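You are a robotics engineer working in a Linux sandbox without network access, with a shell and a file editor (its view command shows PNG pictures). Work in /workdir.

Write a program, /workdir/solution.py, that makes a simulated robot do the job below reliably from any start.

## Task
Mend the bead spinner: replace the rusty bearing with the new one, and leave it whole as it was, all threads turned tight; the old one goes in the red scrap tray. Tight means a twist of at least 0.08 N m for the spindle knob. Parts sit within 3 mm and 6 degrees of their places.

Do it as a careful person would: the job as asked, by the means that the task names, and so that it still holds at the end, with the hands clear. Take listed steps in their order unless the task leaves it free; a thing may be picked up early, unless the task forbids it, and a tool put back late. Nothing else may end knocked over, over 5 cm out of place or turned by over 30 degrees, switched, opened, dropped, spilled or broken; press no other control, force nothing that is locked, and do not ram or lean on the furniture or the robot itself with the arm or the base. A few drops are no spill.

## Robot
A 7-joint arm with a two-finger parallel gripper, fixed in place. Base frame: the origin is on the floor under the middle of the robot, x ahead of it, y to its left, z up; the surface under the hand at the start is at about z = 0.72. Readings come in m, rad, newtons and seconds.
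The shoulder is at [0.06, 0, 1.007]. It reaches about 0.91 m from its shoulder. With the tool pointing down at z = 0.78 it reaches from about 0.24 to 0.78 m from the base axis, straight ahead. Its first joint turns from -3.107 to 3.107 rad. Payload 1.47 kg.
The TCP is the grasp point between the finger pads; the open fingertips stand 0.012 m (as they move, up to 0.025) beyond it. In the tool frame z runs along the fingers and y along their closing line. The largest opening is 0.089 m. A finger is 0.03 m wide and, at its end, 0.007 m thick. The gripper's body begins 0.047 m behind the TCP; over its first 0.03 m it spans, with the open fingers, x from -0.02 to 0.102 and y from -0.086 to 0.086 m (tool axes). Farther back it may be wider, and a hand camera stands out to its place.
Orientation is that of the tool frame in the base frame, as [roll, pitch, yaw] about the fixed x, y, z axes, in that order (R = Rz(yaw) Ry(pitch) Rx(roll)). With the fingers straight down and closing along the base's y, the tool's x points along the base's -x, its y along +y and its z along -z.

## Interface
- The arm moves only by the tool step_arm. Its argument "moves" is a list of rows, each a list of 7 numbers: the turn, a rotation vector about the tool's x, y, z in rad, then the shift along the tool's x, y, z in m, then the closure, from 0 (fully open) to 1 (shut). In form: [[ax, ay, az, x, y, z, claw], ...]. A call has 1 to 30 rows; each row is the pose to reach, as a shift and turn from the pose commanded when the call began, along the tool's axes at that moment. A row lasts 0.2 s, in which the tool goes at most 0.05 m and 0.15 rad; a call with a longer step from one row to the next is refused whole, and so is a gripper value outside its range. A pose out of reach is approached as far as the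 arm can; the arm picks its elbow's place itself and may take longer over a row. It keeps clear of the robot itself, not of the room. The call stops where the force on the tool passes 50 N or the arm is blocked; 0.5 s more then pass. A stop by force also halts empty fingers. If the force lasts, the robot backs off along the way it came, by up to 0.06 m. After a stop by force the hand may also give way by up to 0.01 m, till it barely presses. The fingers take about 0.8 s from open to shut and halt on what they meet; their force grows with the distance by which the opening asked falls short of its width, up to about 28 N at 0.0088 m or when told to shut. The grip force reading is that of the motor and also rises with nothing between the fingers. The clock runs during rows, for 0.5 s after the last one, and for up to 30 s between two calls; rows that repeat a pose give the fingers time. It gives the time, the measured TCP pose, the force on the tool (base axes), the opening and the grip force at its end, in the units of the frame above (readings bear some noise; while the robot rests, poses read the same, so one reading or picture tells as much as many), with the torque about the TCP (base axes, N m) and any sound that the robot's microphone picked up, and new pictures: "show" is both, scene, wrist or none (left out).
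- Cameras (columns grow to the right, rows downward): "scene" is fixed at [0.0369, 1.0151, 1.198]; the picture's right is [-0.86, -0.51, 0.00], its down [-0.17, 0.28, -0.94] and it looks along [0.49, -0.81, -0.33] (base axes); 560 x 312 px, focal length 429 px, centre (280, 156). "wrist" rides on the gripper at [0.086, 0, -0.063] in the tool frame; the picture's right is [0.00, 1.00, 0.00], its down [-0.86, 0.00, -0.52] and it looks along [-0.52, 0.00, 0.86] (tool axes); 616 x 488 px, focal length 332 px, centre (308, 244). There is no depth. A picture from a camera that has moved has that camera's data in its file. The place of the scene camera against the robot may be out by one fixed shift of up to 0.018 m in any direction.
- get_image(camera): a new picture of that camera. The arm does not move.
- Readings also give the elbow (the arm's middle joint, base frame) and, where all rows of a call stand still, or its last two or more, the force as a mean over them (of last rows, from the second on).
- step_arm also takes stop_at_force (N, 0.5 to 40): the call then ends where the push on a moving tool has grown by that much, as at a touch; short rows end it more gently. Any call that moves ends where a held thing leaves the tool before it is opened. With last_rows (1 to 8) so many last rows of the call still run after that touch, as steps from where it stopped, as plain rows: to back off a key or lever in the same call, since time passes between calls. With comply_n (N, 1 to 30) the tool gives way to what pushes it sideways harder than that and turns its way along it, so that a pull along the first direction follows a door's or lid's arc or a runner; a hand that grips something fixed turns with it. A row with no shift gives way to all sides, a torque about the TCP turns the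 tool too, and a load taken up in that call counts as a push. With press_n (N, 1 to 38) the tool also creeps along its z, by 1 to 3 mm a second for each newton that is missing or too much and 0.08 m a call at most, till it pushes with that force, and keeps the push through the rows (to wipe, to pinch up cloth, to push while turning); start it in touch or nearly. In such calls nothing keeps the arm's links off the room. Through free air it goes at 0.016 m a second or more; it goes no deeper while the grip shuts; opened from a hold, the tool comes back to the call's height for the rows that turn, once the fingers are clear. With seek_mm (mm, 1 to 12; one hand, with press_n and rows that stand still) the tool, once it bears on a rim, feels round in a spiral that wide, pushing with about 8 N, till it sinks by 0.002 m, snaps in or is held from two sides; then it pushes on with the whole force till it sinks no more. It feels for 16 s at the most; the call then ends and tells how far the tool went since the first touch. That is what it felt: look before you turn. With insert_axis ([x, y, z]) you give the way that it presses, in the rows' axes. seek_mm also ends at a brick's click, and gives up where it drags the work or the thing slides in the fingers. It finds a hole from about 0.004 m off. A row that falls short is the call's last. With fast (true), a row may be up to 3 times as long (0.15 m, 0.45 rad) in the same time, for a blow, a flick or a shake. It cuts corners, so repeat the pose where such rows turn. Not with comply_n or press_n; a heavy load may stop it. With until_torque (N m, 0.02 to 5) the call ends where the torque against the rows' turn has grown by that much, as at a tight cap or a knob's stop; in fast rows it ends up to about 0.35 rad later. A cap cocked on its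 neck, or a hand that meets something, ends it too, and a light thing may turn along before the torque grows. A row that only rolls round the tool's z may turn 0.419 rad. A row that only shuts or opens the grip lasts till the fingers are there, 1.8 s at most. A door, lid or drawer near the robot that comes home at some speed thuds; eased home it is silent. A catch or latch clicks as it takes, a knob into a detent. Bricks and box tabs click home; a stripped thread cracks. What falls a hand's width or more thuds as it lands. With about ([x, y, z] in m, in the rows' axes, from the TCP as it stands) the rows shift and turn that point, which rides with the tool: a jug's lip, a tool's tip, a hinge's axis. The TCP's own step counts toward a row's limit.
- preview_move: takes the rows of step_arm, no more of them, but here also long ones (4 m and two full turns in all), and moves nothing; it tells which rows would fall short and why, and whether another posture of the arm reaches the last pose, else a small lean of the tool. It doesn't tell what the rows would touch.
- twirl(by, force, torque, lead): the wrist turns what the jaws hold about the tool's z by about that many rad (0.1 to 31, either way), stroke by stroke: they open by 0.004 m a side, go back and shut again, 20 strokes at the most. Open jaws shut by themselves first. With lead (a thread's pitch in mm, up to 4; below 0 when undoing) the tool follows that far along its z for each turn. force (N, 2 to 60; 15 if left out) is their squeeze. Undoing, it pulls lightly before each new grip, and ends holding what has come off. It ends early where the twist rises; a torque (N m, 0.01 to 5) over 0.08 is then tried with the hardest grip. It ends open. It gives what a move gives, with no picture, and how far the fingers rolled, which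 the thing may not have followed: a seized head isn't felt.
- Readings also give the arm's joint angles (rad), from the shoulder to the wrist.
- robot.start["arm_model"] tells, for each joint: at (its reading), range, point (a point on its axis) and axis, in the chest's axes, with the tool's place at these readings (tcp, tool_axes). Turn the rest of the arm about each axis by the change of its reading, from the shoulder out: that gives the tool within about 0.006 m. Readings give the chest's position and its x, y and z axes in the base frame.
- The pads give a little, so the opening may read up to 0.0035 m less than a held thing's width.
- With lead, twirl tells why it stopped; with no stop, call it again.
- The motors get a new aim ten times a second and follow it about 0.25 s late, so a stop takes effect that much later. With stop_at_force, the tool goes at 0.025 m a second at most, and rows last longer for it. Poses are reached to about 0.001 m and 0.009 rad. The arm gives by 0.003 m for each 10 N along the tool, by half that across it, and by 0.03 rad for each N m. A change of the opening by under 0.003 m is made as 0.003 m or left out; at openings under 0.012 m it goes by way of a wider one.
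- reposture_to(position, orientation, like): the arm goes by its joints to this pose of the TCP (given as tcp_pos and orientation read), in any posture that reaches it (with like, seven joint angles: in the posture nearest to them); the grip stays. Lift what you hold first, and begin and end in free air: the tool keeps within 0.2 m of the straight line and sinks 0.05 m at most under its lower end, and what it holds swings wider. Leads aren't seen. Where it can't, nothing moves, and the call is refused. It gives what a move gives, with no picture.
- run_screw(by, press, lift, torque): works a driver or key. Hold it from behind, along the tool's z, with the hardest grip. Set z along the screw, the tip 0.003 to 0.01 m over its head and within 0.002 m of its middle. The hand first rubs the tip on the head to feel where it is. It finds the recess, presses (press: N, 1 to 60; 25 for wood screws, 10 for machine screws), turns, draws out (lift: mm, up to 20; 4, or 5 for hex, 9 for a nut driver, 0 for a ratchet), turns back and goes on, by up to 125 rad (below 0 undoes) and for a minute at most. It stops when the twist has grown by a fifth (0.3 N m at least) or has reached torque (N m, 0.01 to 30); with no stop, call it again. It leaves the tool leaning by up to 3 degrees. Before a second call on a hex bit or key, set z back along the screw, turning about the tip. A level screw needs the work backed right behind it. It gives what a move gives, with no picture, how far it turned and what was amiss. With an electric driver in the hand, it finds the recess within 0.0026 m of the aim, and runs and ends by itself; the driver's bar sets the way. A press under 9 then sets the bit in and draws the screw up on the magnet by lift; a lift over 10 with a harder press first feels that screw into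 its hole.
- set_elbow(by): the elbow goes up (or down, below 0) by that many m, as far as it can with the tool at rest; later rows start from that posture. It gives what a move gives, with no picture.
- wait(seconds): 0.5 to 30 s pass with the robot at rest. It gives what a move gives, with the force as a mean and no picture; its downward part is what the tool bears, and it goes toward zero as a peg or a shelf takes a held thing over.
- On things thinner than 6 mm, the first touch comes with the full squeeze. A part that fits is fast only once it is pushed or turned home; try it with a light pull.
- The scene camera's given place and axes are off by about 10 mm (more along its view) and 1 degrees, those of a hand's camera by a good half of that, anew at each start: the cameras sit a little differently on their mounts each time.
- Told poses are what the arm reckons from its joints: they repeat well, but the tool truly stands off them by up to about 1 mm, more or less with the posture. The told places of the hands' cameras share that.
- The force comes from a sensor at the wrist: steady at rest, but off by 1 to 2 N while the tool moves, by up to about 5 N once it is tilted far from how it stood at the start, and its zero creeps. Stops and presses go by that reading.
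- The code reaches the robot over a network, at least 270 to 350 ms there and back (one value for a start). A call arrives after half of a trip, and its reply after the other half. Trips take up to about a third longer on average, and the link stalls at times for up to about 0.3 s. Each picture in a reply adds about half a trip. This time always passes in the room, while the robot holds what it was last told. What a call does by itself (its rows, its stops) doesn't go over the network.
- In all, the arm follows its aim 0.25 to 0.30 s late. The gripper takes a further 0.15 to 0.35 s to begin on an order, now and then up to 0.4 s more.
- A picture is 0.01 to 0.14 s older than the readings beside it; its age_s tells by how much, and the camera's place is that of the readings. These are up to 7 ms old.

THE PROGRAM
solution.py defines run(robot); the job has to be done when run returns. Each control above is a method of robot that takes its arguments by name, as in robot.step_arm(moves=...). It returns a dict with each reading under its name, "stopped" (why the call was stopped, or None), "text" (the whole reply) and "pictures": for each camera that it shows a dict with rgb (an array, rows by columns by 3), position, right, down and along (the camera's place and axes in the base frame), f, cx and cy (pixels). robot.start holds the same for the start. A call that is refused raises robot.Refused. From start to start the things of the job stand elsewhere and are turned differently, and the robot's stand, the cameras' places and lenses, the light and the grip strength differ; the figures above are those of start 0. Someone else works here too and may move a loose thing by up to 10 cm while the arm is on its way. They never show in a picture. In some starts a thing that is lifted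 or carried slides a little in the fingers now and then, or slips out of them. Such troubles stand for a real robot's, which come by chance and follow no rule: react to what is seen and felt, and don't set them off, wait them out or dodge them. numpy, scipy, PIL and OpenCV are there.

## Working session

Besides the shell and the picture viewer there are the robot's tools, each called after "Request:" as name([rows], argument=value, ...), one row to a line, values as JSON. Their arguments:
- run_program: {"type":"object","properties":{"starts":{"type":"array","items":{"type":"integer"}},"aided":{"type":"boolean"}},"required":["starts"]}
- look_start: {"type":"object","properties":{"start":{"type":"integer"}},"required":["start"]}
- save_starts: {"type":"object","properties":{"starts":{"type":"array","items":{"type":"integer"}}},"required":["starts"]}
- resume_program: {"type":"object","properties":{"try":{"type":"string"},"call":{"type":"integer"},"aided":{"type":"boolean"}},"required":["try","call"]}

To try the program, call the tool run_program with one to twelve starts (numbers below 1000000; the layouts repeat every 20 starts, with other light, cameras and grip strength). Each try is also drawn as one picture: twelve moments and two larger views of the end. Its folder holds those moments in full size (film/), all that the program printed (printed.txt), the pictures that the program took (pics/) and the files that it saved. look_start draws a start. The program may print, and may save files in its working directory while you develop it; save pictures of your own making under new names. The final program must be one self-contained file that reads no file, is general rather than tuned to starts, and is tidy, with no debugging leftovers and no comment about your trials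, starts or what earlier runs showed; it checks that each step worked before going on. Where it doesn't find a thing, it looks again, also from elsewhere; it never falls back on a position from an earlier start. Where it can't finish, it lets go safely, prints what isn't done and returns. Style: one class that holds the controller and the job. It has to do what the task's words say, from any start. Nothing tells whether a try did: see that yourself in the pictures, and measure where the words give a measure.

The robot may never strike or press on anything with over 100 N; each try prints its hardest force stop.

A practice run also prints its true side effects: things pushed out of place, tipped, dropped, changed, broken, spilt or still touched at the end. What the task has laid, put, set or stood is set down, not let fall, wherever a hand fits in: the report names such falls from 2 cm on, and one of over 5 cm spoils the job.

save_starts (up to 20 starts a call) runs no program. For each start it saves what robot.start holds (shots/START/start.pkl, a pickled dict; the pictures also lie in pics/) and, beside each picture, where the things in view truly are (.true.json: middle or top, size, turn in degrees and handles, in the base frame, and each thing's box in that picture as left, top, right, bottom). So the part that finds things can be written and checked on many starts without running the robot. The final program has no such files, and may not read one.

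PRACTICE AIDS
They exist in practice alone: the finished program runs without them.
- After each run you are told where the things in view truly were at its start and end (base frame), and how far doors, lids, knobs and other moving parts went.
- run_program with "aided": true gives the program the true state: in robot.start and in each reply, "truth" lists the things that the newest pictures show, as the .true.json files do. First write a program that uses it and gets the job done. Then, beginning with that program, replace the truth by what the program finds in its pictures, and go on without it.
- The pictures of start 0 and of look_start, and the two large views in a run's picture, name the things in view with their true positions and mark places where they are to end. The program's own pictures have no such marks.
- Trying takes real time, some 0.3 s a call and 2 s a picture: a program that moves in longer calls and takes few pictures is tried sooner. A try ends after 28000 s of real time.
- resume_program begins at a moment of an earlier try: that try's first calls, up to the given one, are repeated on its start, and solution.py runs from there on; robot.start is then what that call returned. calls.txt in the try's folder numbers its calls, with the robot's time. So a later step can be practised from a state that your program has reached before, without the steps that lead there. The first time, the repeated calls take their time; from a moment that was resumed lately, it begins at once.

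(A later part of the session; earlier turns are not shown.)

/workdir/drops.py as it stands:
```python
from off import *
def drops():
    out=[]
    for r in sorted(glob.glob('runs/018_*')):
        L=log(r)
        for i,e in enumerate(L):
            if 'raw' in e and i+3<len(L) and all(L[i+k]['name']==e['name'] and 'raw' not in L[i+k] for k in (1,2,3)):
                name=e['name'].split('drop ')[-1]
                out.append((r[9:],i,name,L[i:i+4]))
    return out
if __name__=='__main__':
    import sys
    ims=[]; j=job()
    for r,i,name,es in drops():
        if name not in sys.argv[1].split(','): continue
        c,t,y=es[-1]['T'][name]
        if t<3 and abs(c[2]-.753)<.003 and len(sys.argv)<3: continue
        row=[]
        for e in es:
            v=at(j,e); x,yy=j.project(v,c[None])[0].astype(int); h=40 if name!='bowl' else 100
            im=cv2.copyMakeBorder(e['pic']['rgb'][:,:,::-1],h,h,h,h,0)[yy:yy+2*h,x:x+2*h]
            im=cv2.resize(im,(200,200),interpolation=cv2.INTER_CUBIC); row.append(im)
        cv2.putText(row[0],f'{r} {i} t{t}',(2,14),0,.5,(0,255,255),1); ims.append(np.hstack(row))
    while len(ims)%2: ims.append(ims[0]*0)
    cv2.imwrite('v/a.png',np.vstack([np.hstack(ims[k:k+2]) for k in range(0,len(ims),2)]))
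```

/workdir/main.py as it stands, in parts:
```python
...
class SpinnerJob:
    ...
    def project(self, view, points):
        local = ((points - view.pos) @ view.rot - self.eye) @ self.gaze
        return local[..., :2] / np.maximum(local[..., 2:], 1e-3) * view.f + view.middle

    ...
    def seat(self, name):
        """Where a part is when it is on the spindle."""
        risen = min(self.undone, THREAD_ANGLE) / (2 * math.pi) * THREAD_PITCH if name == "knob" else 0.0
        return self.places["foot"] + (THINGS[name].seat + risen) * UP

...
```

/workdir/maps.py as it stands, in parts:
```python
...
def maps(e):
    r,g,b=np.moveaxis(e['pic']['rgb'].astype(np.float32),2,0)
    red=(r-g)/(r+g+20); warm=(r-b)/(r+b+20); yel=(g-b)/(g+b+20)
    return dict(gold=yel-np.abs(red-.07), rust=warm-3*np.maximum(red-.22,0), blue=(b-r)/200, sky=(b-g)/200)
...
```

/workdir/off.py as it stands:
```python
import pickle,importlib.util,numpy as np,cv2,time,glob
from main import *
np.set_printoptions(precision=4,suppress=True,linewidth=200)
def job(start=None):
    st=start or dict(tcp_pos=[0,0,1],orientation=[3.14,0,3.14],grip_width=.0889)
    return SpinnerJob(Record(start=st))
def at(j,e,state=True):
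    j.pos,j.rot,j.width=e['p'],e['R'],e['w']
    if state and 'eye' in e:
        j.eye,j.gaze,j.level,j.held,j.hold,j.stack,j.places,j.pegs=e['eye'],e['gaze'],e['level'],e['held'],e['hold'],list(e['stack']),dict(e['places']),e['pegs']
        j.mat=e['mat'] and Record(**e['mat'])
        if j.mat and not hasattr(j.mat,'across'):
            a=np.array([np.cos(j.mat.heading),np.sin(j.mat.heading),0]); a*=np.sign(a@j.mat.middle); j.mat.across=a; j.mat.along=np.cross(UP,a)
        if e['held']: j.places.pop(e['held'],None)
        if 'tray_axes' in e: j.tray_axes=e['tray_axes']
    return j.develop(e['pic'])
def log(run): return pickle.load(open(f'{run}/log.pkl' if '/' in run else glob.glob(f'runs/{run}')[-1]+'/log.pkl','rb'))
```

Request:
run_program(starts=[20,21,22,23,24,25,26,27], aided=true)

```text
start 20: the program ran to its end; ended at 3187 s after 1532 calls; force stops 0; side effects: none; picture: runs/019_start20/film.png
truly, at the start (base frame, m): new bearing middle [0.355, 0.404, 0.753], turned -90.0 degrees; spinner bowl middle [0.485, 0.264, 0.806], turned -90.0 degrees; twirl grip middle [0.485, 0.264, 0.842], turned -90.0 degrees; spindle knob middle [0.485, 0.264, 0.867], turned -90.0 degrees; red scrap tray top [0.495, 0.464, 0.748], turned 90.0 degrees
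truly, at the end (base frame, m): spinner bowl middle [0.485, 0.264, 0.806], turned -86.0 degrees; twirl grip middle [0.485, 0.264, 0.842], turned -89.0 degrees; spindle knob middle [0.436, -0.042, 0.729], turned 52.0 degrees; rusty bearing middle [0.494, 0.463, 0.753], turned -62.0 degrees; red scrap tray top [0.495, 0.464, 0.748], turned 90.0 degrees; spinner foot middle [0.485, 0.264, 0.806], turned -90.0 degrees; bead spinner project board middle [0.435, 0.264, 0.737], turned -90.0 degrees; red scrap tray middle [0.495, 0.464, 0.756], turned -90.0 degrees; bead spinner leaflet middle [0.777, 0.334, 0.853], turned -105.0 degrees
   7] t0 s0.84 w-2.7 err 454 t153
2456 pic 415 seen [102 103   7] t0 s0.18 w0.5 err 437 t153
2478 pic 420 seen [-130 -220    6] t0 s0.80 w-3.0 err 120 t153
2496 clamp knob False w 0.0318
2508 clamp knob False w 0.0318
2508 the knob is not on the spindle
2532 pic 427 seen [ 21   4 103] t90 s0.22 w0.1 err 340 t153
2548 pic 431 seen [ -48 -304    9] t90 s0.30 w0.1 err 24 t153
2565 pic 435 seen [ 20  -1 103] t0 s0.12 w0.3 err 335 t153
2587 pic 440 seen [ 10 -19  93] t0 s0.15 w0.1 err 313 t153
2604 pic 444 seen [ 20  -4 106] t0 s0.20 w0.0 err 333 t153
2621 pic 448 seen [-130 -140    6] t0 s0.85 w-3.0 err 186 t153
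2644 pic 453 seen [-11  21  99] t90 s0.17 w-0.4 err 349 t153
2662 pic 457 seen [-131  140    8] t0 s0.78 w-2.4 err 454 t153
2679 pic 461 seen [102 102   7] t0 s0.17 w0.3 err 436 t153
2702 pic 466 seen [-130 -220    6] t0 s0.83 w-3.0 err 120 t153
2719 pic 470 seen [38 -6 70] t180 s0.20 w0.1 err 324 t153
2737 clamp knob False w 0.0318
2749 clamp knob False w 0.0318
2749 the knob is not on the spindle
2772 pic 477 seen [ 21   3 104] t90 s0.21 w0.0 err 339 t153
2789 pic 481 seen [ 21  -2 109] t90 s0.20 w-0.1 err 336 t153
2805 pic 485 seen [ -51 -302    9] t127 s0.29 w-0.1 err 24 t153
2829 pic 490 seen [ 18 -36  56] t90 s0.28 w-0.2 err 288 t153
2846 pic 494 seen [ 20  -5 106] t0 s0.21 w0.2 err 333 t153
2863 pic 498 seen [-130 -140    6] t0 s0.86 w-2.9 err 186 t153
2886 pic 503 seen [-11  21 111] t90 s0.20 w0.0 err 353 t153
2903 pic 507 seen [101  99   8] t0 s0.16 w0.1 err 434 t153
2922 pic 511 seen [-130  140   10] t0 s0.71 w-2.3 err 454 t153
2945 pic 516 seen [-130 -220    7] t0 s0.77 w-2.9 err 120 t153
2962 clamp knob False w 0.0318
2975 clamp knob False w 0.0318
2975 the knob is not on the spindle
2999 pic 523 seen [ 21   3 104] t90 s0.20 w0.1 err 339 t153
3014 pic 527 seen [ -50 -302    8] t127 s0.33 w-0.0 err 24 t153
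3030 pic 531 seen [-130 -220    7] t0 s0.81 w-3.0 err 120 t153
3052 pic 536 seen [ 17 -34  61] t90 s0.21 w-0.2 err 290 t153
3070 pic 540 seen [ 21  -4 106] t0 s0.20 w1.0 err 333 t153
3087 pic 544 seen [-130 -140    6] t0 s0.84 w-2.9 err 186 t153
3109 pic 549 seen [-11  18 100] t0 s0.21 w-0.7 err 347 t153
3127 pic 553 seen [-130  140    7] t0 s0.80 w-2.5 err 454 t153
3145 pic 557 seen [102 105   8] t0 s0.15 w0.2 err 439 t153
3169 clamp knob False w 0.0318
3181 clamp knob False w 0.0318
3181 the knob is not on the spindle
Stopped: the knob could not be handled. Not done: screw the knob tight.
3186 END over_t4 press0 pick_u4 recove12 retrie0

start 21: the program ran to its end; ended at 850 s after 290 calls; force stops 0; side effects: none; picture: runs/019_start21/film.png
truly, at the start (base frame, m): new bearing middle [0.305, 0.304, 0.753], turned -90.0 degrees; spinner bowl middle [0.435, 0.164, 0.806], turned -90.0 degrees; twirl grip middle [0.435, 0.164, 0.842], turned -90.0 degrees; spindle knob middle [0.435, 0.164, 0.867], turned -90.0 degrees; red scrap tray top [0.445, 0.364, 0.748], turned 90.0 degrees; red scrap tray middle [0.445, 0.364, 0.756], turned -90.0 degrees; spinner foot middle [0.435, 0.164, 0.806], turned -90.0 degrees; bead spinner project board middle [0.385, 0.164, 0.737], turned -90.0 degrees
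truly, at the end (base frame, m): spinner bowl middle [0.435, 0.164, 0.806], turned -90.0 degrees; twirl grip middle [0.434, 0.164, 0.842], turned -91.0 degrees; spindle knob middle [0.435, 0.164, 0.867], turned -81.0 degrees; rusty bearing middle [0.444, 0.364, 0.753], turned -58.0 degrees; red scrap tray top [0.445, 0.364, 0.748], turned 90.0 degrees; spinner foot middle [0.435, 0.164, 0.806], turned -90.0 degrees; bead spinner project board middle [0.385, 0.164, 0.737], turned -90.0 degrees; red scrap tray middle [0.445, 0.364, 0.756], turned -90.0 degrees; bead spinner leaflet middle [0.707, 0.212, 0.853], turned -89.0 degrees
503 DROP ('sleeve', 'M')
504 the sleeve slipped out of the fingers
529 pic 27 seen [  31 -238   15] t0 s0.98 w-0.1 err 1 t0
599 DROP ('knob', 'M')
600 the knob slipped out of the fingers
625 pic 35 seen [ -57 -166   11] t0 s0.64 w-0.3 err 3 t0
844 tighten True w 0.0216 T 0.17 undone 0.2
The spinner is mended.
849 END over_t6 press3 pick_u6 recove2 retrie0

start 22: the program ran to its end; ended at 2346 s after 1043 calls; force stops 0; side effects: none; picture: runs/019_start22/film.png
truly, at the start (base frame, m): new bearing middle [0.355, 0.454, 0.753], turned -90.0 degrees; spinner bowl middle [0.485, 0.314, 0.806], turned -90.0 degrees; twirl grip middle [0.485, 0.314, 0.842], turned -90.0 degrees; spindle knob middle [0.485, 0.314, 0.867], turned -90.0 degrees; red scrap tray top [0.495, 0.514, 0.748], turned 90.0 degrees
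truly, at the end (base frame, m): spinner bowl middle [0.485, 0.315, 0.806], turned -90.0 degrees; twirl grip middle [0.484, 0.315, 0.842], turned -91.0 degrees; spindle knob middle [0.484, 0.315, 0.867], turned -54.0 degrees; rusty bearing middle [0.495, 0.514, 0.753], turned -79.0 degrees; red scrap tray top [0.495, 0.514, 0.748], turned 90.0 degrees; spinner foot middle [0.484, 0.315, 0.806], turned -90.0 degrees; bead spinner project board middle [0.435, 0.314, 0.737], turned -90.0 degrees; red scrap tray middle [0.495, 0.514, 0.756], turned -90.0 degrees; bead spinner leaflet middle [0.757, 0.359, 0.853], turned -102.0 degrees
 w 0.0385
941 clamp old bearing False w 0.0374
941 the old bearing is not on the spindle
964 pic 124 seen [ 32 234   3] t0 s0.27 w0.7 err 210 t0
982 pic 128 seen [32 30  7] t0 s0.20 w0.0 err 41 t0
999 pic 132 seen [ 39 -19   8] t0 s0.16 w0.3 err 66 t0
1023 pic 137 seen [ 33 164   9] t0 s0.24 w0.1 err 142 t0
1040 pic 141 seen [-11 233  11] t32 s0.30 w0.2 err 206 t0
1063 pic 146 seen [23 34  7] t0 s0.31 w2.7 err 33 t0
1091 clamp old bearing False w 0.0385
1109 clamp old bearing False w 0.0374
1109 the old bearing is not on the spindle
1132 pic 154 seen [ 33 232   3] t0 s0.27 w0.6 err 208 t0
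1149 pic 158 seen [32 30  7] t0 s0.22 w0.1 err 41 t0
1166 pic 162 seen [ 38 -24   6] t0 s0.15 w0.1 err 70 t0
1190 pic 167 seen [ 34 163   9] t0 s0.22 w-0.1 err 141 t0
1208 pic 171 seen [-10 232   5] t0 s0.23 w0.2 err 205 t0
1230 pic 176 seen [-13  -3  90] t32 s0.20 w-0.1 err 72 t0
1258 clamp old bearing False w 0.0374
1276 clamp old bearing False w 0.0374
1276 the old bearing is not on the spindle
1299 pic 184 seen [ 32 233   9] t32 s0.29 w0.9 err 208 t0
1315 pic 188 seen [ 37 -25   5] t0 s0.14 w0.1 err 71 t0
1332 pic 192 seen [ -57 -169   23] t90 s0.34 w-1.1 err 204 t0
1357 pic 197 seen [ -56 -241    8] t0 s1.00 w-2.9 err 275 t0
1374 pic 201 seen [ 33 164   9] t15 s0.24 w0.1 err 141 t0
1396 pic 206 seen [16 40  7] t0 s0.20 w0.1 err 30 t0
1413 pic 210 seen [33 29  7] t0 s0.21 w0.7 err 42 t0
1436 pic 215 seen [-11 233   9] t32 s0.33 w0.2 err 205 t0
1458 clamp old bearing False w 0.0374
1475 clamp old bearing False w 0.0374
1475 the old bearing is not on the spindle
1499 pic 222 seen [ 33 232   5] t0 s0.25 w0.5 err 208 t0
1515 pic 226 seen [ 37 -25   6] t0 s0.15 w0.1 err 70 t0
1532 pic 230 seen [ -56 -169   23] t90 s0.34 w-1.2 err 205 t0
1556 pic 235 seen [ -56 -241    6] t0 s1.00 w-2.9 err 275 t0
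1573 pic 239 seen [ 33 164  10] t15 s0.24 w-0.0 err 142 t0
1595 pic 244 seen [-4 29 28] t0 s0.66 w0.2 err 2 t0
1655 pic 249 seen [-119   49    7] t0 s1.00 w-0.2 err 2 t0
1842 DROP ('knob', 'M')
1843 the knob slipped out of the fingers
1868 pic 267 seen [   4 -273   10] t180 s0.81 w0.8 err 2 t180
1932 pic 272 seen [ -48 -222    9] t180 s0.94 w0.4 err 2 t180
1994 pic 277 seen [ -55 -237   11] t90 s0.96 w0.0 err 0 t90
2054 pic 282 seen [ -55 -243   10] t0 s0.80 w0.0 err 2 t0
2089 the knob slipped out of the fingers
2115 pic 289 seen [  0   0 127] t0 s0.69 w0.5 err 1 t0
2340 tighten True w 0.022 T 0.23 undone 0.0
The spinner is mended.
2345 END over_t6 press2 pick_u6 recove14 retrie4

start 23: the program ran to its end; ended at 627 s after 229 calls; force stops 0; side effects: none; picture: runs/019_start23/film.png
truly, at the start (base frame, m): new bearing middle [0.405, 0.354, 0.753], turned -90.0 degrees; spinner bowl middle [0.535, 0.214, 0.806], turned -90.0 degrees; twirl grip middle [0.535, 0.214, 0.842], turned -90.0 degrees; spindle knob middle [0.535, 0.214, 0.867], turned -90.0 degrees; red scrap tray top [0.545, 0.414, 0.748], turned 90.0 degrees; bead spinner project board middle [0.485, 0.214, 0.737], turned -90.0 degrees; spinner foot middle [0.535, 0.214, 0.806], turned -90.0 degrees; red scrap tray middle [0.545, 0.414, 0.756], turned -90.0 degrees
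truly, at the end (base frame, m): new bearing middle [0.535, 0.215, 0.779], turned -131.0 degrees; spinner bowl middle [0.514, 0.042, 0.765], turned -77.0 degrees; twirl grip middle [0.564, -0.026, 0.759], turned -90.0 degrees; spindle knob middle [0.48, -0.027, 0.752], turned -80.0 degrees; rusty bearing middle [0.547, 0.415, 0.753], turned -61.0 degrees; red scrap tray top [0.545, 0.414, 0.748], turned 90.0 degrees; spinner foot middle [0.535, 0.214, 0.806], turned -90.0 degrees; bead spinner project board middle [0.485, 0.214, 0.737], turned -90.0 degrees; bead spinner leaflet middle [0.808, 0.225, 0.853], turned -99.0 degrees; red scrap tray middle [0.545, 0.414, 0.756], turned -90.0 degrees
336 DROP ('bowl', 'S')
338 the bowl slipped out of the fingers
478 the bowl slipped out of the fingers
500 pic 26 seen [ -20 -145   18] t180 s0.99 w1.1 err 3 t0
555 pic 31 seen [ -18 -110   19] t180 s0.96 w1.1 err 2 t0
589 lower bowl False w 0.0216
599 lower bowl False w 0.0216
610 lower bowl False w 0.0216
Stopped: there is no room for the bowl. Not done: put the bowl back; put the sleeve back; screw the knob tight.
626 END over_t2 press0 pick_u2 recove2 retrie2

start 24: the program ran to its end; ended at 717 s after 290 calls; force stops 0; side effects: none; picture: runs/019_start24/film.png
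truly, at the start (base frame, m): new bearing middle [0.355, 0.354, 0.753], turned -90.0 degrees; spinner bowl middle [0.485, 0.214, 0.806], turned -90.0 degrees; twirl grip middle [0.485, 0.214, 0.842], turned -90.0 degrees; spindle knob middle [0.485, 0.214, 0.867], turned -90.0 degrees; red scrap tray top [0.495, 0.414, 0.748], turned 90.0 degrees
truly, at the end (base frame, m): new bearing middle [0.355, 0.354, 0.753], turned -90.0 degrees; spinner bowl middle [0.485, 0.214, 0.806], turned -93.0 degrees; twirl grip middle [0.485, 0.214, 0.842], turned -93.0 degrees; spindle knob middle [0.477, 0.188, 0.798], turned -94.0 degrees; red scrap tray top [0.495, 0.414, 0.748], turned 90.0 degrees; spinner foot middle [0.485, 0.214, 0.806], turned -90.0 degrees; bead spinner project board middle [0.435, 0.214, 0.737], turned -90.0 degrees; bead spinner leaflet middle [0.726, 0.315, 0.853], turned -87.0 degrees; red scrap tray middle [0.495, 0.414, 0.756], turned -90.0 degrees
265 DROP ('knob', 'S')
267 the knob slipped out of the fingers
289 pic 16 seen [ -6 -26  55] t0 s0.51 w0.1 err 2 t0
306 clamp knob False w 0.0314
325 pic 21 seen [ -7 -26  55] t0 s0.55 w0.1 err 2 t0
344 clamp knob False w 0.0323
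364 pic 26 seen [ -7 -25  52] t0 s0.44 w0.2 err 2 t0
381 pic 30 seen [ 23   1 104] t90 s0.18 w-0.1 err 65 t0
398 pic 34 seen [ 62 182  26] t90 s0.24 w-0.1 err 221 t0
419 pic 39 seen [-20  -2  94] t90 s0.14 w0.5 err 49 t0
435 pic 43 seen [ 11 -21  90] t127 s0.15 w0.4 err 42 t0
451 pic 47 seen [-130 -141    4] t0 s0.84 w-2.8 err 173 t0
473 pic 52 seen [ -8 -26  53] t127 s0.54 w-1.8 err 1 t0
490 pic 56 seen [-10  20 101] t127 s0.14 w0.0 err 67 t0
507 pic 60 seen [  7  -2 132] t90 s0.22 w0.1 err 84 t0
528 pic 65 seen [-130 -221    5] t0 s0.79 w-2.5 err 234 t0
545 pic 69 seen [-14 236  10] t0 s0.21 w0.3 err 266 t0
561 clamp knob False w 0.032
573 clamp knob False w 0.032
573 the knob is not on the spindle
595 pic 76 seen [ -7 -25  55] t0 s0.49 w0.2 err 2 t0
613 clamp knob False w 0.0307
633 pic 81 seen [ -8 -26  54] t0 s0.50 w0.1 err 1 t0
650 clamp knob False w 0.0307
672 pic 86 seen [ -8 -26  55] t0 s0.54 w-1.3 err 2 t0
689 clamp knob False w 0.0336
709 pic 91 seen [ -8 -25  54] t0 s0.52 w0.1 err 1 t0
Stopped: the knob lies where the hand cannot get at it. Not done: take the knob off; take the sleeve off; take the bowl off; put the rusty bearing in the tray; fit the new bearing; put the bowl back; put the sleeve back; screw the knob tight.
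716 END over_t0 press0 pick_u0 recove7 retrie6

start 25: the program ran to its end; ended at 1269 s after 533 calls; force stops 0; side effects: none; picture: runs/019_start25/film.png
truly, at the start (base frame, m): new bearing middle [0.355, 0.354, 0.753], turned -90.0 degrees; spinner bowl middle [0.485, 0.214, 0.806], turned -90.0 degrees; twirl grip middle [0.485, 0.214, 0.842], turned -90.0 degrees; spindle knob middle [0.485, 0.214, 0.867], turned -90.0 degrees; red scrap tray top [0.495, 0.414, 0.748], turned 90.0 degrees; red scrap tray middle [0.495, 0.414, 0.756], turned -90.0 degrees; spinner foot middle [0.485, 0.214, 0.806], turned -90.0 degrees; bead spinner project board middle [0.435, 0.214, 0.737], turned -90.0 degrees
truly, at the end (base frame, m): new bearing middle [0.485, 0.213, 0.779], turned 119.0 degrees; spinner bowl middle [0.359, 0.224, 0.765], turned -100.0 degrees; twirl grip middle [0.514, -0.027, 0.759], turned -89.0 degrees; spindle knob middle [0.43, -0.028, 0.752], turned -92.0 degrees; rusty bearing middle [0.495, 0.416, 0.753], turned -61.0 degrees; red scrap tray top [0.495, 0.414, 0.748], turned 90.0 degrees; spinner foot middle [0.485, 0.214, 0.806], turned -90.0 degrees; bead spinner project board middle [0.435, 0.214, 0.737], turned -90.0 degrees; red scrap tray middle [0.495, 0.414, 0.756], turned -90.0 degrees; bead spinner leaflet middle [0.74, 0.184, 0.853], turned -99.0 degrees
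413 the new bearing slipped out of the fingers
437 pic 23 seen [-138  175    5] t0 s1.00 w0.2 err 1 t180
498 the bowl slipped out of the fingers
521 pic 32 seen [ -21 -146   18] t180 s0.98 w0.6 err 3 t0
576 pic 37 seen [ -25 -108   18] t180 s0.94 w0.7 err 3 t0
632 pic 42 seen [-130 -106   24] t12 s0.90 w0.8 err 2 t9
689 pic 47 seen [ -21 -144   19] t180 s0.98 w0.5 err 3 t0
746 pic 52 seen [ -24 -111   18] t180 s0.96 w0.6 err 3 t0
802 pic 57 seen [-124 -107   24] t0 s0.74 w0.2 err 3 t9
824 DROP ('bowl', 'M')
825 the bowl slipped out of the fingers
849 pic 63 seen [-123 -104   22] t180 s0.76 w0.9 err 4 t9
871 clamp bowl False w 0.032
892 pic 68 seen [-122 -103   24] t12 s0.86 w1.0 err 3 t8
948 pic 73 seen [ -21 -144   19] t180 s0.96 w0.6 err 3 t0
1004 pic 78 seen [ -20 -110   18] t180 s0.96 w0.7 err 3 t0
1062 pic 83 seen [-124 -105   25] t12 s0.84 w0.9 err 2 t9
1117 pic 88 seen [ -21 -146   18] t180 s0.99 w0.6 err 3 t0
1174 pic 93 seen [ -21 -109   18] t180 s0.95 w0.6 err 3 t0
1208 lower bowl False w 0.0216
1219 lower bowl False w 0.0216
1229 lower bowl False w 0.0216
Stopped: there is no room for the bowl. Not done: put the bowl back; put the sleeve back; screw the knob tight.
1240 lower bowl False w 0.0216
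1250 lower bowl False w 0.0216
1260 lower bowl False w 0.0216
1268 END over_t4 press0 pick_u4 recove14 retrie12

start 26: the program ran to its end; ended at 311 s after 80 calls; force stops 0; side effects: none; picture: runs/019_start26/film.png
truly, at the start (base frame, m): new bearing middle [0.355, 0.404, 0.753], turned -90.0 degrees; spinner bowl middle [0.485, 0.264, 0.806], turned -90.0 degrees; twirl grip middle [0.485, 0.264, 0.842], turned -90.0 degrees; spindle knob middle [0.485, 0.264, 0.867], turned -90.0 degrees; red scrap tray top [0.495, 0.464, 0.748], turned 90.0 degrees; spinner foot middle [0.485, 0.264, 0.806], turned -90.0 degrees; bead spinner project board middle [0.435, 0.264, 0.737], turned -90.0 degrees; bead spinner leaflet middle [0.737, 0.306, 0.853], turned -97.0 degrees
truly, at the end (base frame, m): new bearing middle [0.355, 0.404, 0.753], turned -90.0 degrees; spinner bowl middle [0.485, 0.264, 0.806], turned -90.0 degrees; twirl grip middle [0.485, 0.264, 0.842], turned -89.0 degrees; spindle knob middle [0.48, 0.238, 0.798], turned -66.0 degrees; red scrap tray top [0.495, 0.464, 0.748], turned 90.0 degrees; spinner foot middle [0.485, 0.264, 0.806], turned -90.0 degrees; bead spinner project board middle [0.435, 0.264, 0.737], turned -90.0 degrees; bead spinner leaflet middle [0.737, 0.306, 0.853], turned -97.0 degrees; red scrap tray middle [0.495, 0.464, 0.756], turned -90.0 degrees
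279 DROP ('knob', 'S')
281 the knob slipped out of the fingers
304 pic 17 seen [ -5 -27  55] t0 s0.47 w-0.5 err 2 t0
Stopped: the knob lies where the hand cannot get at it. Not done: take the knob off; take the sleeve off; take the bowl off; put the rusty bearing in the tray; fit the new bearing; put the bowl back; put the sleeve back; screw the knob tight.
310 END over_t0 press0 pick_u0 recove1 retrie1

start 27: the program ran to its end; ended at 847 s after 330 calls; force stops 0; side effects: none; picture: runs/019_start27/film.png
truly, at the start (base frame, m): new bearing middle [0.355, 0.454, 0.753], turned -90.0 degrees; spinner bowl middle [0.485, 0.314, 0.806], turned -90.0 degrees; twirl grip middle [0.485, 0.314, 0.842], turned -90.0 degrees; spindle knob middle [0.485, 0.314, 0.867], turned -90.0 degrees; red scrap tray top [0.495, 0.514, 0.748], turned 90.0 degrees; red scrap tray middle [0.495, 0.514, 0.756], turned -90.0 degrees
truly, at the end (base frame, m): spinner bowl middle [0.485, 0.314, 0.806], turned -87.0 degrees; twirl grip middle [0.485, 0.314, 0.842], turned -72.0 degrees; spindle knob middle [0.65, -0.305, 0.731], turned 138.0 degrees; rusty bearing middle [0.494, 0.516, 0.753], turned -88.0 degrees; red scrap tray top [0.495, 0.514, 0.748], turned 90.0 degrees; red scrap tray middle [0.495, 0.514, 0.756], turned -90.0 degrees; spinner foot middle [0.485, 0.314, 0.806], turned -90.0 degrees; bead spinner project board middle [0.435, 0.314, 0.737], turned -90.0 degrees; bead spinner leaflet middle [0.773, 0.415, 0.853], turned -96.0 degrees
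401 DROP ('old bearing', 'S')
403 the old bearing slipped out of the fingers
427 pic 19 seen [ 32 234   1] t0 s0.24 w0.3 err 240 t0
441 pic 23 seen [ 52 197 107] t90 s0.19 w-0.2 err 217 t0
458 pic 27 seen [ -48 -171   19] t0 s0.18 w0.0 err 177 t0
482 pic 32 seen [ -56 -241    7] t0 s1.00 w-2.9 err 248 t0
499 pic 36 seen [ 32 164   6] t0 s0.24 w-0.2 err 170 t0
521 pic 41 seen [19 39  6] t0 s0.21 w0.0 err 53 t0
539 pic 45 seen [32 28  6] t0 s0.22 w0.7 err 52 t0
561 pic 50 seen [-13 232   8] t0 s0.22 w0.3 err 235 t0
751 DROP ('knob', 'M')
753 the knob slipped out of the fingers
777 pic 66 seen [-131 -220    9] t0 s0.71 w-1.7 err 497 t90
794 pic 70 seen [ 21   4 104] t90 s0.20 w0.0 err 651 t90
812 pic 74 seen [ 21   1 104] t90 s0.20 w-0.1 err 648 t90
829 pic 79 seen [-13 -34  90] t90 s0.21 w-0.1 err 620 t90
837 pic 83 seen [-134 -267 -199] t180 s0.88 w0.0 err 498 t90
Stopped: the arm could not get to [0.356 0.048 0.918]. Not done: screw the knob tight.
846 END over_t4 press1 pick_u4 recove2 retrie1
```

```bash
cd /workdir
for s in 20 22 23 25; do echo == $s; grep -n -B7 -A1 "slipped" runs/019_start$s/full.txt | grep -v "pic .* detect" | cut -c1-170 | head -50; done
```

```text
== 20
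42- 360.2 #94 > draw_off old bearing
44- 365.5 #98  > clamp old bearing
45- 382.2 #103  HOLD old bearing true-believed [-0.2 -0.3  0.2] tilt 0 z 0.867 w 0.0276
46- 383.7 #104  !! TRUE old bearing moved [0.484 0.264 0.867] -> [0.484 0.264 0.779] tilt 0 yaw -101.0
47- 385.0 #105  X DROP ('old bearing', 'S')
48- 386.7 #106  HOLD old bearing true-believed [45.8 -0.6 74.9] tilt 0 z 0.779 w 0.0056
49: 386.7 #106 X the old bearing slipped out of the fingers
50- 390.0 #108 > recover old bearing
--
102- 696.7 #259 > screw_on knob
103- 696.7 #259  > start_thread
104- 696.7 #259   > over_tip knob
105- 699.9 #261    !! TRUE knob moved [0.43  0.025 0.803] -> [0.43  0.028 0.812] tilt 17 yaw -68.0
106- 701.5 #262    !! TRUE knob moved [0.43  0.028 0.812] -> [ 0.437 -0.042  0.73 ] tilt 150 yaw 51.0
107- 702.8 #263    X DROP ('knob', 'M')
108- 704.6 #264    HOLD knob true-believed [-38.7   6.6  98.6] tilt 150 z 0.73 w 0.0
109: 704.6 #264 X the knob slipped out of the fingers
110- 708.6 #266 > recover knob
== 22
21- 224.3 #56  > clamp knob
22- 253.2 #61  HOLD knob true-believed [-0.6  0.3 -0.3] tilt 0 z 0.878 w 0.0217
23- 253.2 #61  stop it has come off its thread and is still held z 0.8951 F [0.0, 0.1, -0.5]
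24- 253.2 #61  rolled -5.585 z 0.8951 w 0.0217 T [-0.02, 0.0, 0.0]
25- 254.9 #62  !! HOLD knob true-believed [-0.5 -0.7 22.1] tilt 0 z 0.873 w 0.0
26- 254.9 #62  stop stopped in row 4: the held thing left the tool; the commanded pose is now the measured one z 0.9125 F [0.0, 0.0, -0.1]
27: 254.9 #62 X the knob slipped out of the fingers
28- 257.8 #64 > recover knob
--
54- 389.2 #129  > clamp old bearing
55- 406.5 #134  HOLD old bearing true-believed [ 0.4  0.4 -0.5] tilt 1 z 0.892 w 0.028
56- 406.5 #134 > discard old bearing
57- 409.2 #136  !! TRUE old bearing moved [0.481 0.343 0.894] -> [0.48  0.343 0.77 ] tilt 0 yaw -92.0
58- 409.2 #136  !! SOUND ['heard: thud']
59- 410.5 #137  X DROP ('old bearing', 'S')
60- 412.1 #138  HOLD old bearing true-believed [ 60.8  -0.4 108.2] tilt 0 z 0.77 w 0.0
61: 412.1 #138 X the old bearing slipped out of the fingers
62- 415.1 #140 > recover old bearing
--
217-1836.3 #847 > screw_on knob
218-1836.3 #847  > start_thread
219-1836.3 #847   > over_tip knob
220-1839.4 #849    !! TRUE knob moved [0.483 0.075 0.802] -> [0.484 0.077 0.812] tilt 11 yaw -76.0
221-1840.9 #850    !! TRUE knob moved [0.484 0.077 0.812] -> [0.489 0.045 0.753] tilt 165 yaw 104.0
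222-1842.1 #851    X DROP ('knob', 'M')
223-1843.8 #852    HOLD knob true-believed [-19.6   4.7  65.7] tilt 180 z 0.752 w 0.0
224:1843.8 #852 X the knob slipped out of the fingers
225-1847.9 #854 > recover knob
--
264-2071.9 #954   > over_tip knob
266-2083.8 #961   stop stopped in row 3: the force on the tool changed by as much as was asked; the commanded pos z 0.8983 F [-0.6, 0.7, 0.8]
267-2083.8 #961   > press
268-2086.3 #962    press {'comply_n': 1} [0.1 0.1 0. ] [-1.5, 0.1, 6.1]
269-2089.5 #963   !! HOLD knob true-believed [ 0.2 -1.  14.6] tilt 0 z 0.872 w 0.0
270-2089.5 #963   stop stopped in row 12: the held thing left the tool; the commanded pose is now the measured on z 0.9048 F [-0.3, 0.7, 1.1]
271:2089.5 #963 X the knob slipped out of the fingers
272-2092.4 #965 > recover knob
== 23
35- 314.2 #80 > draw_off bowl
37- 320.2 #84  > clamp bowl
38- 333.9 #89  HOLD bowl true-believed [ 0.  -0.2 -0.2] tilt 0 z 0.845 w 0.0219
39- 335.6 #90  !! TRUE bowl moved [0.535 0.215 0.845] -> [0.535 0.215 0.806] tilt 0 yaw -90.0
40- 336.8 #91  X DROP ('bowl', 'S')
41- 338.5 #92  HOLD bowl true-believed [-0.1  0.4 38.6] tilt 0 z 0.806 w 0.008
42: 338.5 #92 X the bowl slipped out of the fingers
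43- 342.2 #94 > draw_off bowl
--
73- 465.3 #153  > clamp bowl
74- 476.2 #158  HOLD bowl true-believed [-0.9  0.1  0. ] tilt 0 z 0.778 w 0.0219
75- 476.2 #158 > slide_on bowl
76- 476.2 #158  > over_tip bowl
77- 478.0 #159   !! HOLD bowl true-believed [ -0.4  -0.5 107.6] tilt 0 z 0.765 w 0.0
78- 478.0 #159   stop stopped in row 6: the held thing left the tool; the commanded pose is now the measured one z 0.8989 F [0.0, 0.0, -0.2]
79: 478.0 #159 X the bowl slipped out of the fingers
80- 481.1 #161 > recover bowl
== 25
57- 400.6 #123  > clamp new bearing
58- 412.0 #128  HOLD new bearing true-believed [-0.7  0.4 -0.5] tilt 1 z 0.766 w 0.0276
59- 412.0 #128 > slide_on new bearing
60- 412.0 #128  > over_tip new bearing
61- 413.9 #129   !! HOLD new bearing true-believed [88.  23.1 87.1] tilt 180 z 0.749 w 0.0
62- 413.9 #129   stop stopped in row 6: the held thing left the tool; the commanded pose is now the measured one z 0.891 F [0.4, 0.1, 0.4]
63: 413.9 #129 X the new bearing slipped out of the fingers
64- 417.1 #131 > recover new bearing
--
78- 485.6 #167  > clamp bowl
79- 496.5 #172  HOLD bowl true-believed [-0.1  0.9 -0.2] tilt 0 z 0.778 w 0.022
80- 496.5 #172 > slide_on bowl
81- 496.5 #172  > over_tip bowl
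82- 498.2 #173   !! HOLD bowl true-believed [-0.8 -1.6 86.1] tilt 0 z 0.765 w 0.0
83- 498.2 #173   stop stopped in row 5: the held thing left the tool; the commanded pose is now the measured one z 0.8771 F [0.5, 0.0, 0.2]
84: 498.2 #173 X the bowl slipped out of the fingers
85- 501.6 #175 > recover bowl
--
144- 809.0 #319  > clamp bowl
145- 819.8 #324  HOLD bowl true-believed [ 3.1  0.6 -5.3] tilt 9 z 0.782 w 0.0216
146- 819.8 #324 > slide_on bowl
147- 819.8 #324  > over_tip bowl
148- 823.1 #326   !! TRUE bowl moved [0.362 0.108 0.857] -> [0.363 0.11  0.77 ] tilt 9 yaw -103.0
149- 824.4 #327   X DROP ('bowl', 'M')
150- 825.8 #328   HOLD bowl true-believed [ 4.4  1.9 80.7] tilt 9 z 0.77 w 0.0
151: 825.8 #328 X the bowl slipped out of the fingers
152- 829.1 #330 > recover bowl
```

```bash
cd /workdir && cat > t_old.py <<'E'
from drops import *
Es=[]
L=log('019_start22'); Es+=[L[k] for k in (241,242,243,244)]
L=log('019_start27'); Es+=[e for e in L if 'recover old' in e['name']][:1]+[e for e in L if e['name'].endswith('draw_off old bearing')][:1]
for r in ('016_start3','016_start5'): Es+=[e for e in log(r) if e['name'].startswith('discard')][-1:]+[e for e in log(r) if e['name'].endswith('draw_off old bearing')][:1]
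Es+=[es[0] for r,i,n,es in drops() if n=='old bearing'][1:7:2]
cols=[]
for e in Es:
    j=job(); v=at(j,e); c=e['T']['old bearing'][0] if 'old bearing' in e['T'] else j.seat('old bearing'); x,y=j.project(v,c[None])[0].astype(int); h=36
    r,g,b=np.moveaxis(e['pic']['rgb'].astype(np.float32),2,0)
    def cr(im): return cv2.resize(cv2.copyMakeBorder(im,h,h,h,h,0)[y:y+2*h,x:x+2*h],(144,144),interpolation=cv2.INTER_CUBIC)
    def gr(m): return cv2.cvtColor(np.clip(m*255,0,255).astype(np.uint8),cv2.COLOR_GRAY2BGR)
    cols.append(np.vstack([cr(np.ascontiguousarray(e['pic']['rgb'][:,:,::-1])),cr(gr(.6-v.maps['warm']*1.5)),cr(gr(.7-v.maps['red']*2.5)),cr(gr(1-np.log(r+10)/3+.9)),cr(gr(.8-np.abs(v.maps['warm']-.05)*2.5))]))
cv2.imwrite('v/a.png',np.hstack(cols))
E
python3 t_old.py; grep -A14 "> start_thread" runs/019_start21/full.txt | tail -22 | cut -c1-150
```

```text
 604.3 #215 > recover knob
 625.5 #227  X pic 35 seen [ -57 -166   11] t0 s0.64 w-0.3 err 3 t0
 625.5 #227 > pick_up knob
 632.0 #230  pic 36 detect knob 0.01 [ 0.3781 -0.0021  0.7444] err [ 0.1 -1.1  0.9] cpu 0.0 q [ 0.3 -0.3 -0.3  2.8 -0.1  0.6 -1.3]
 632.0 #230  > clamp knob
 643.0 #235  HOLD knob true-believed [ 0.9 -0.2  0.9] tilt 0 z 0.764 w 0.0216
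 643.0 #235 > screw_on knob
 643.0 #235  > start_thread
 643.0 #235   > over_tip knob
 648.9 #239    pic 37 detect foot 0.01 [0.4354 0.1641 0.7444] err [0.4 0.1 0.4] cpu 0.0 q [ 0.5 -0.1 -0.1  2.4 -0.   0.9 -1.2]
 654.8 #242   stop stopped in row 4: the force on the tool changed by as much as was asked; the commanded pos z 0.8943 F [-0.2, -0.5, -0.4]
 654.8 #242   > press
 657.3 #243    press {'comply_n': 1} [-0.3 -1.1 -3.1] [-1.4, -1.0, 7.3]
 667.8 #248   comes_free False -0.8 [3.1, 0.9, -1.8] 0.891
 674.5 #253  pic 38 detect foot 0.01 [0.4353 0.1645 0.7444] err [0.3 0.5 0.4] cpu 0.0 q [ 0.5 -0.1 -0.1  2.3 -0.   0.9 -1.1]
 674.5 #253  > clamp knob
 744.6 #258  HOLD knob true-believed [ 1.  -0.6 -0.3] tilt 0 z 0.869 w 0.0328
 744.6 #258  rolled 19.548 z 0.8866 w 0.0328 T [-0.04, 0.03, -0.01]
 751.9 #263  pic 39 detect foot 0.01 [0.4349 0.1643 0.7444] err [-0.1  0.3  0.4] cpu 0.0 q [ 0.4 -0.1  0.   2.3  0.   0.9 -1.2]
 751.9 #263  > clamp knob
 818.8 #268  HOLD knob true-believed [ 1.1  0.3 -0.3] tilt 0 z 0.867 w 0.0328
 818.8 #268  stop the twist at the wrist rose to the torque asked for z 0.884 F [-0.1, 0.4, -0.6]
```

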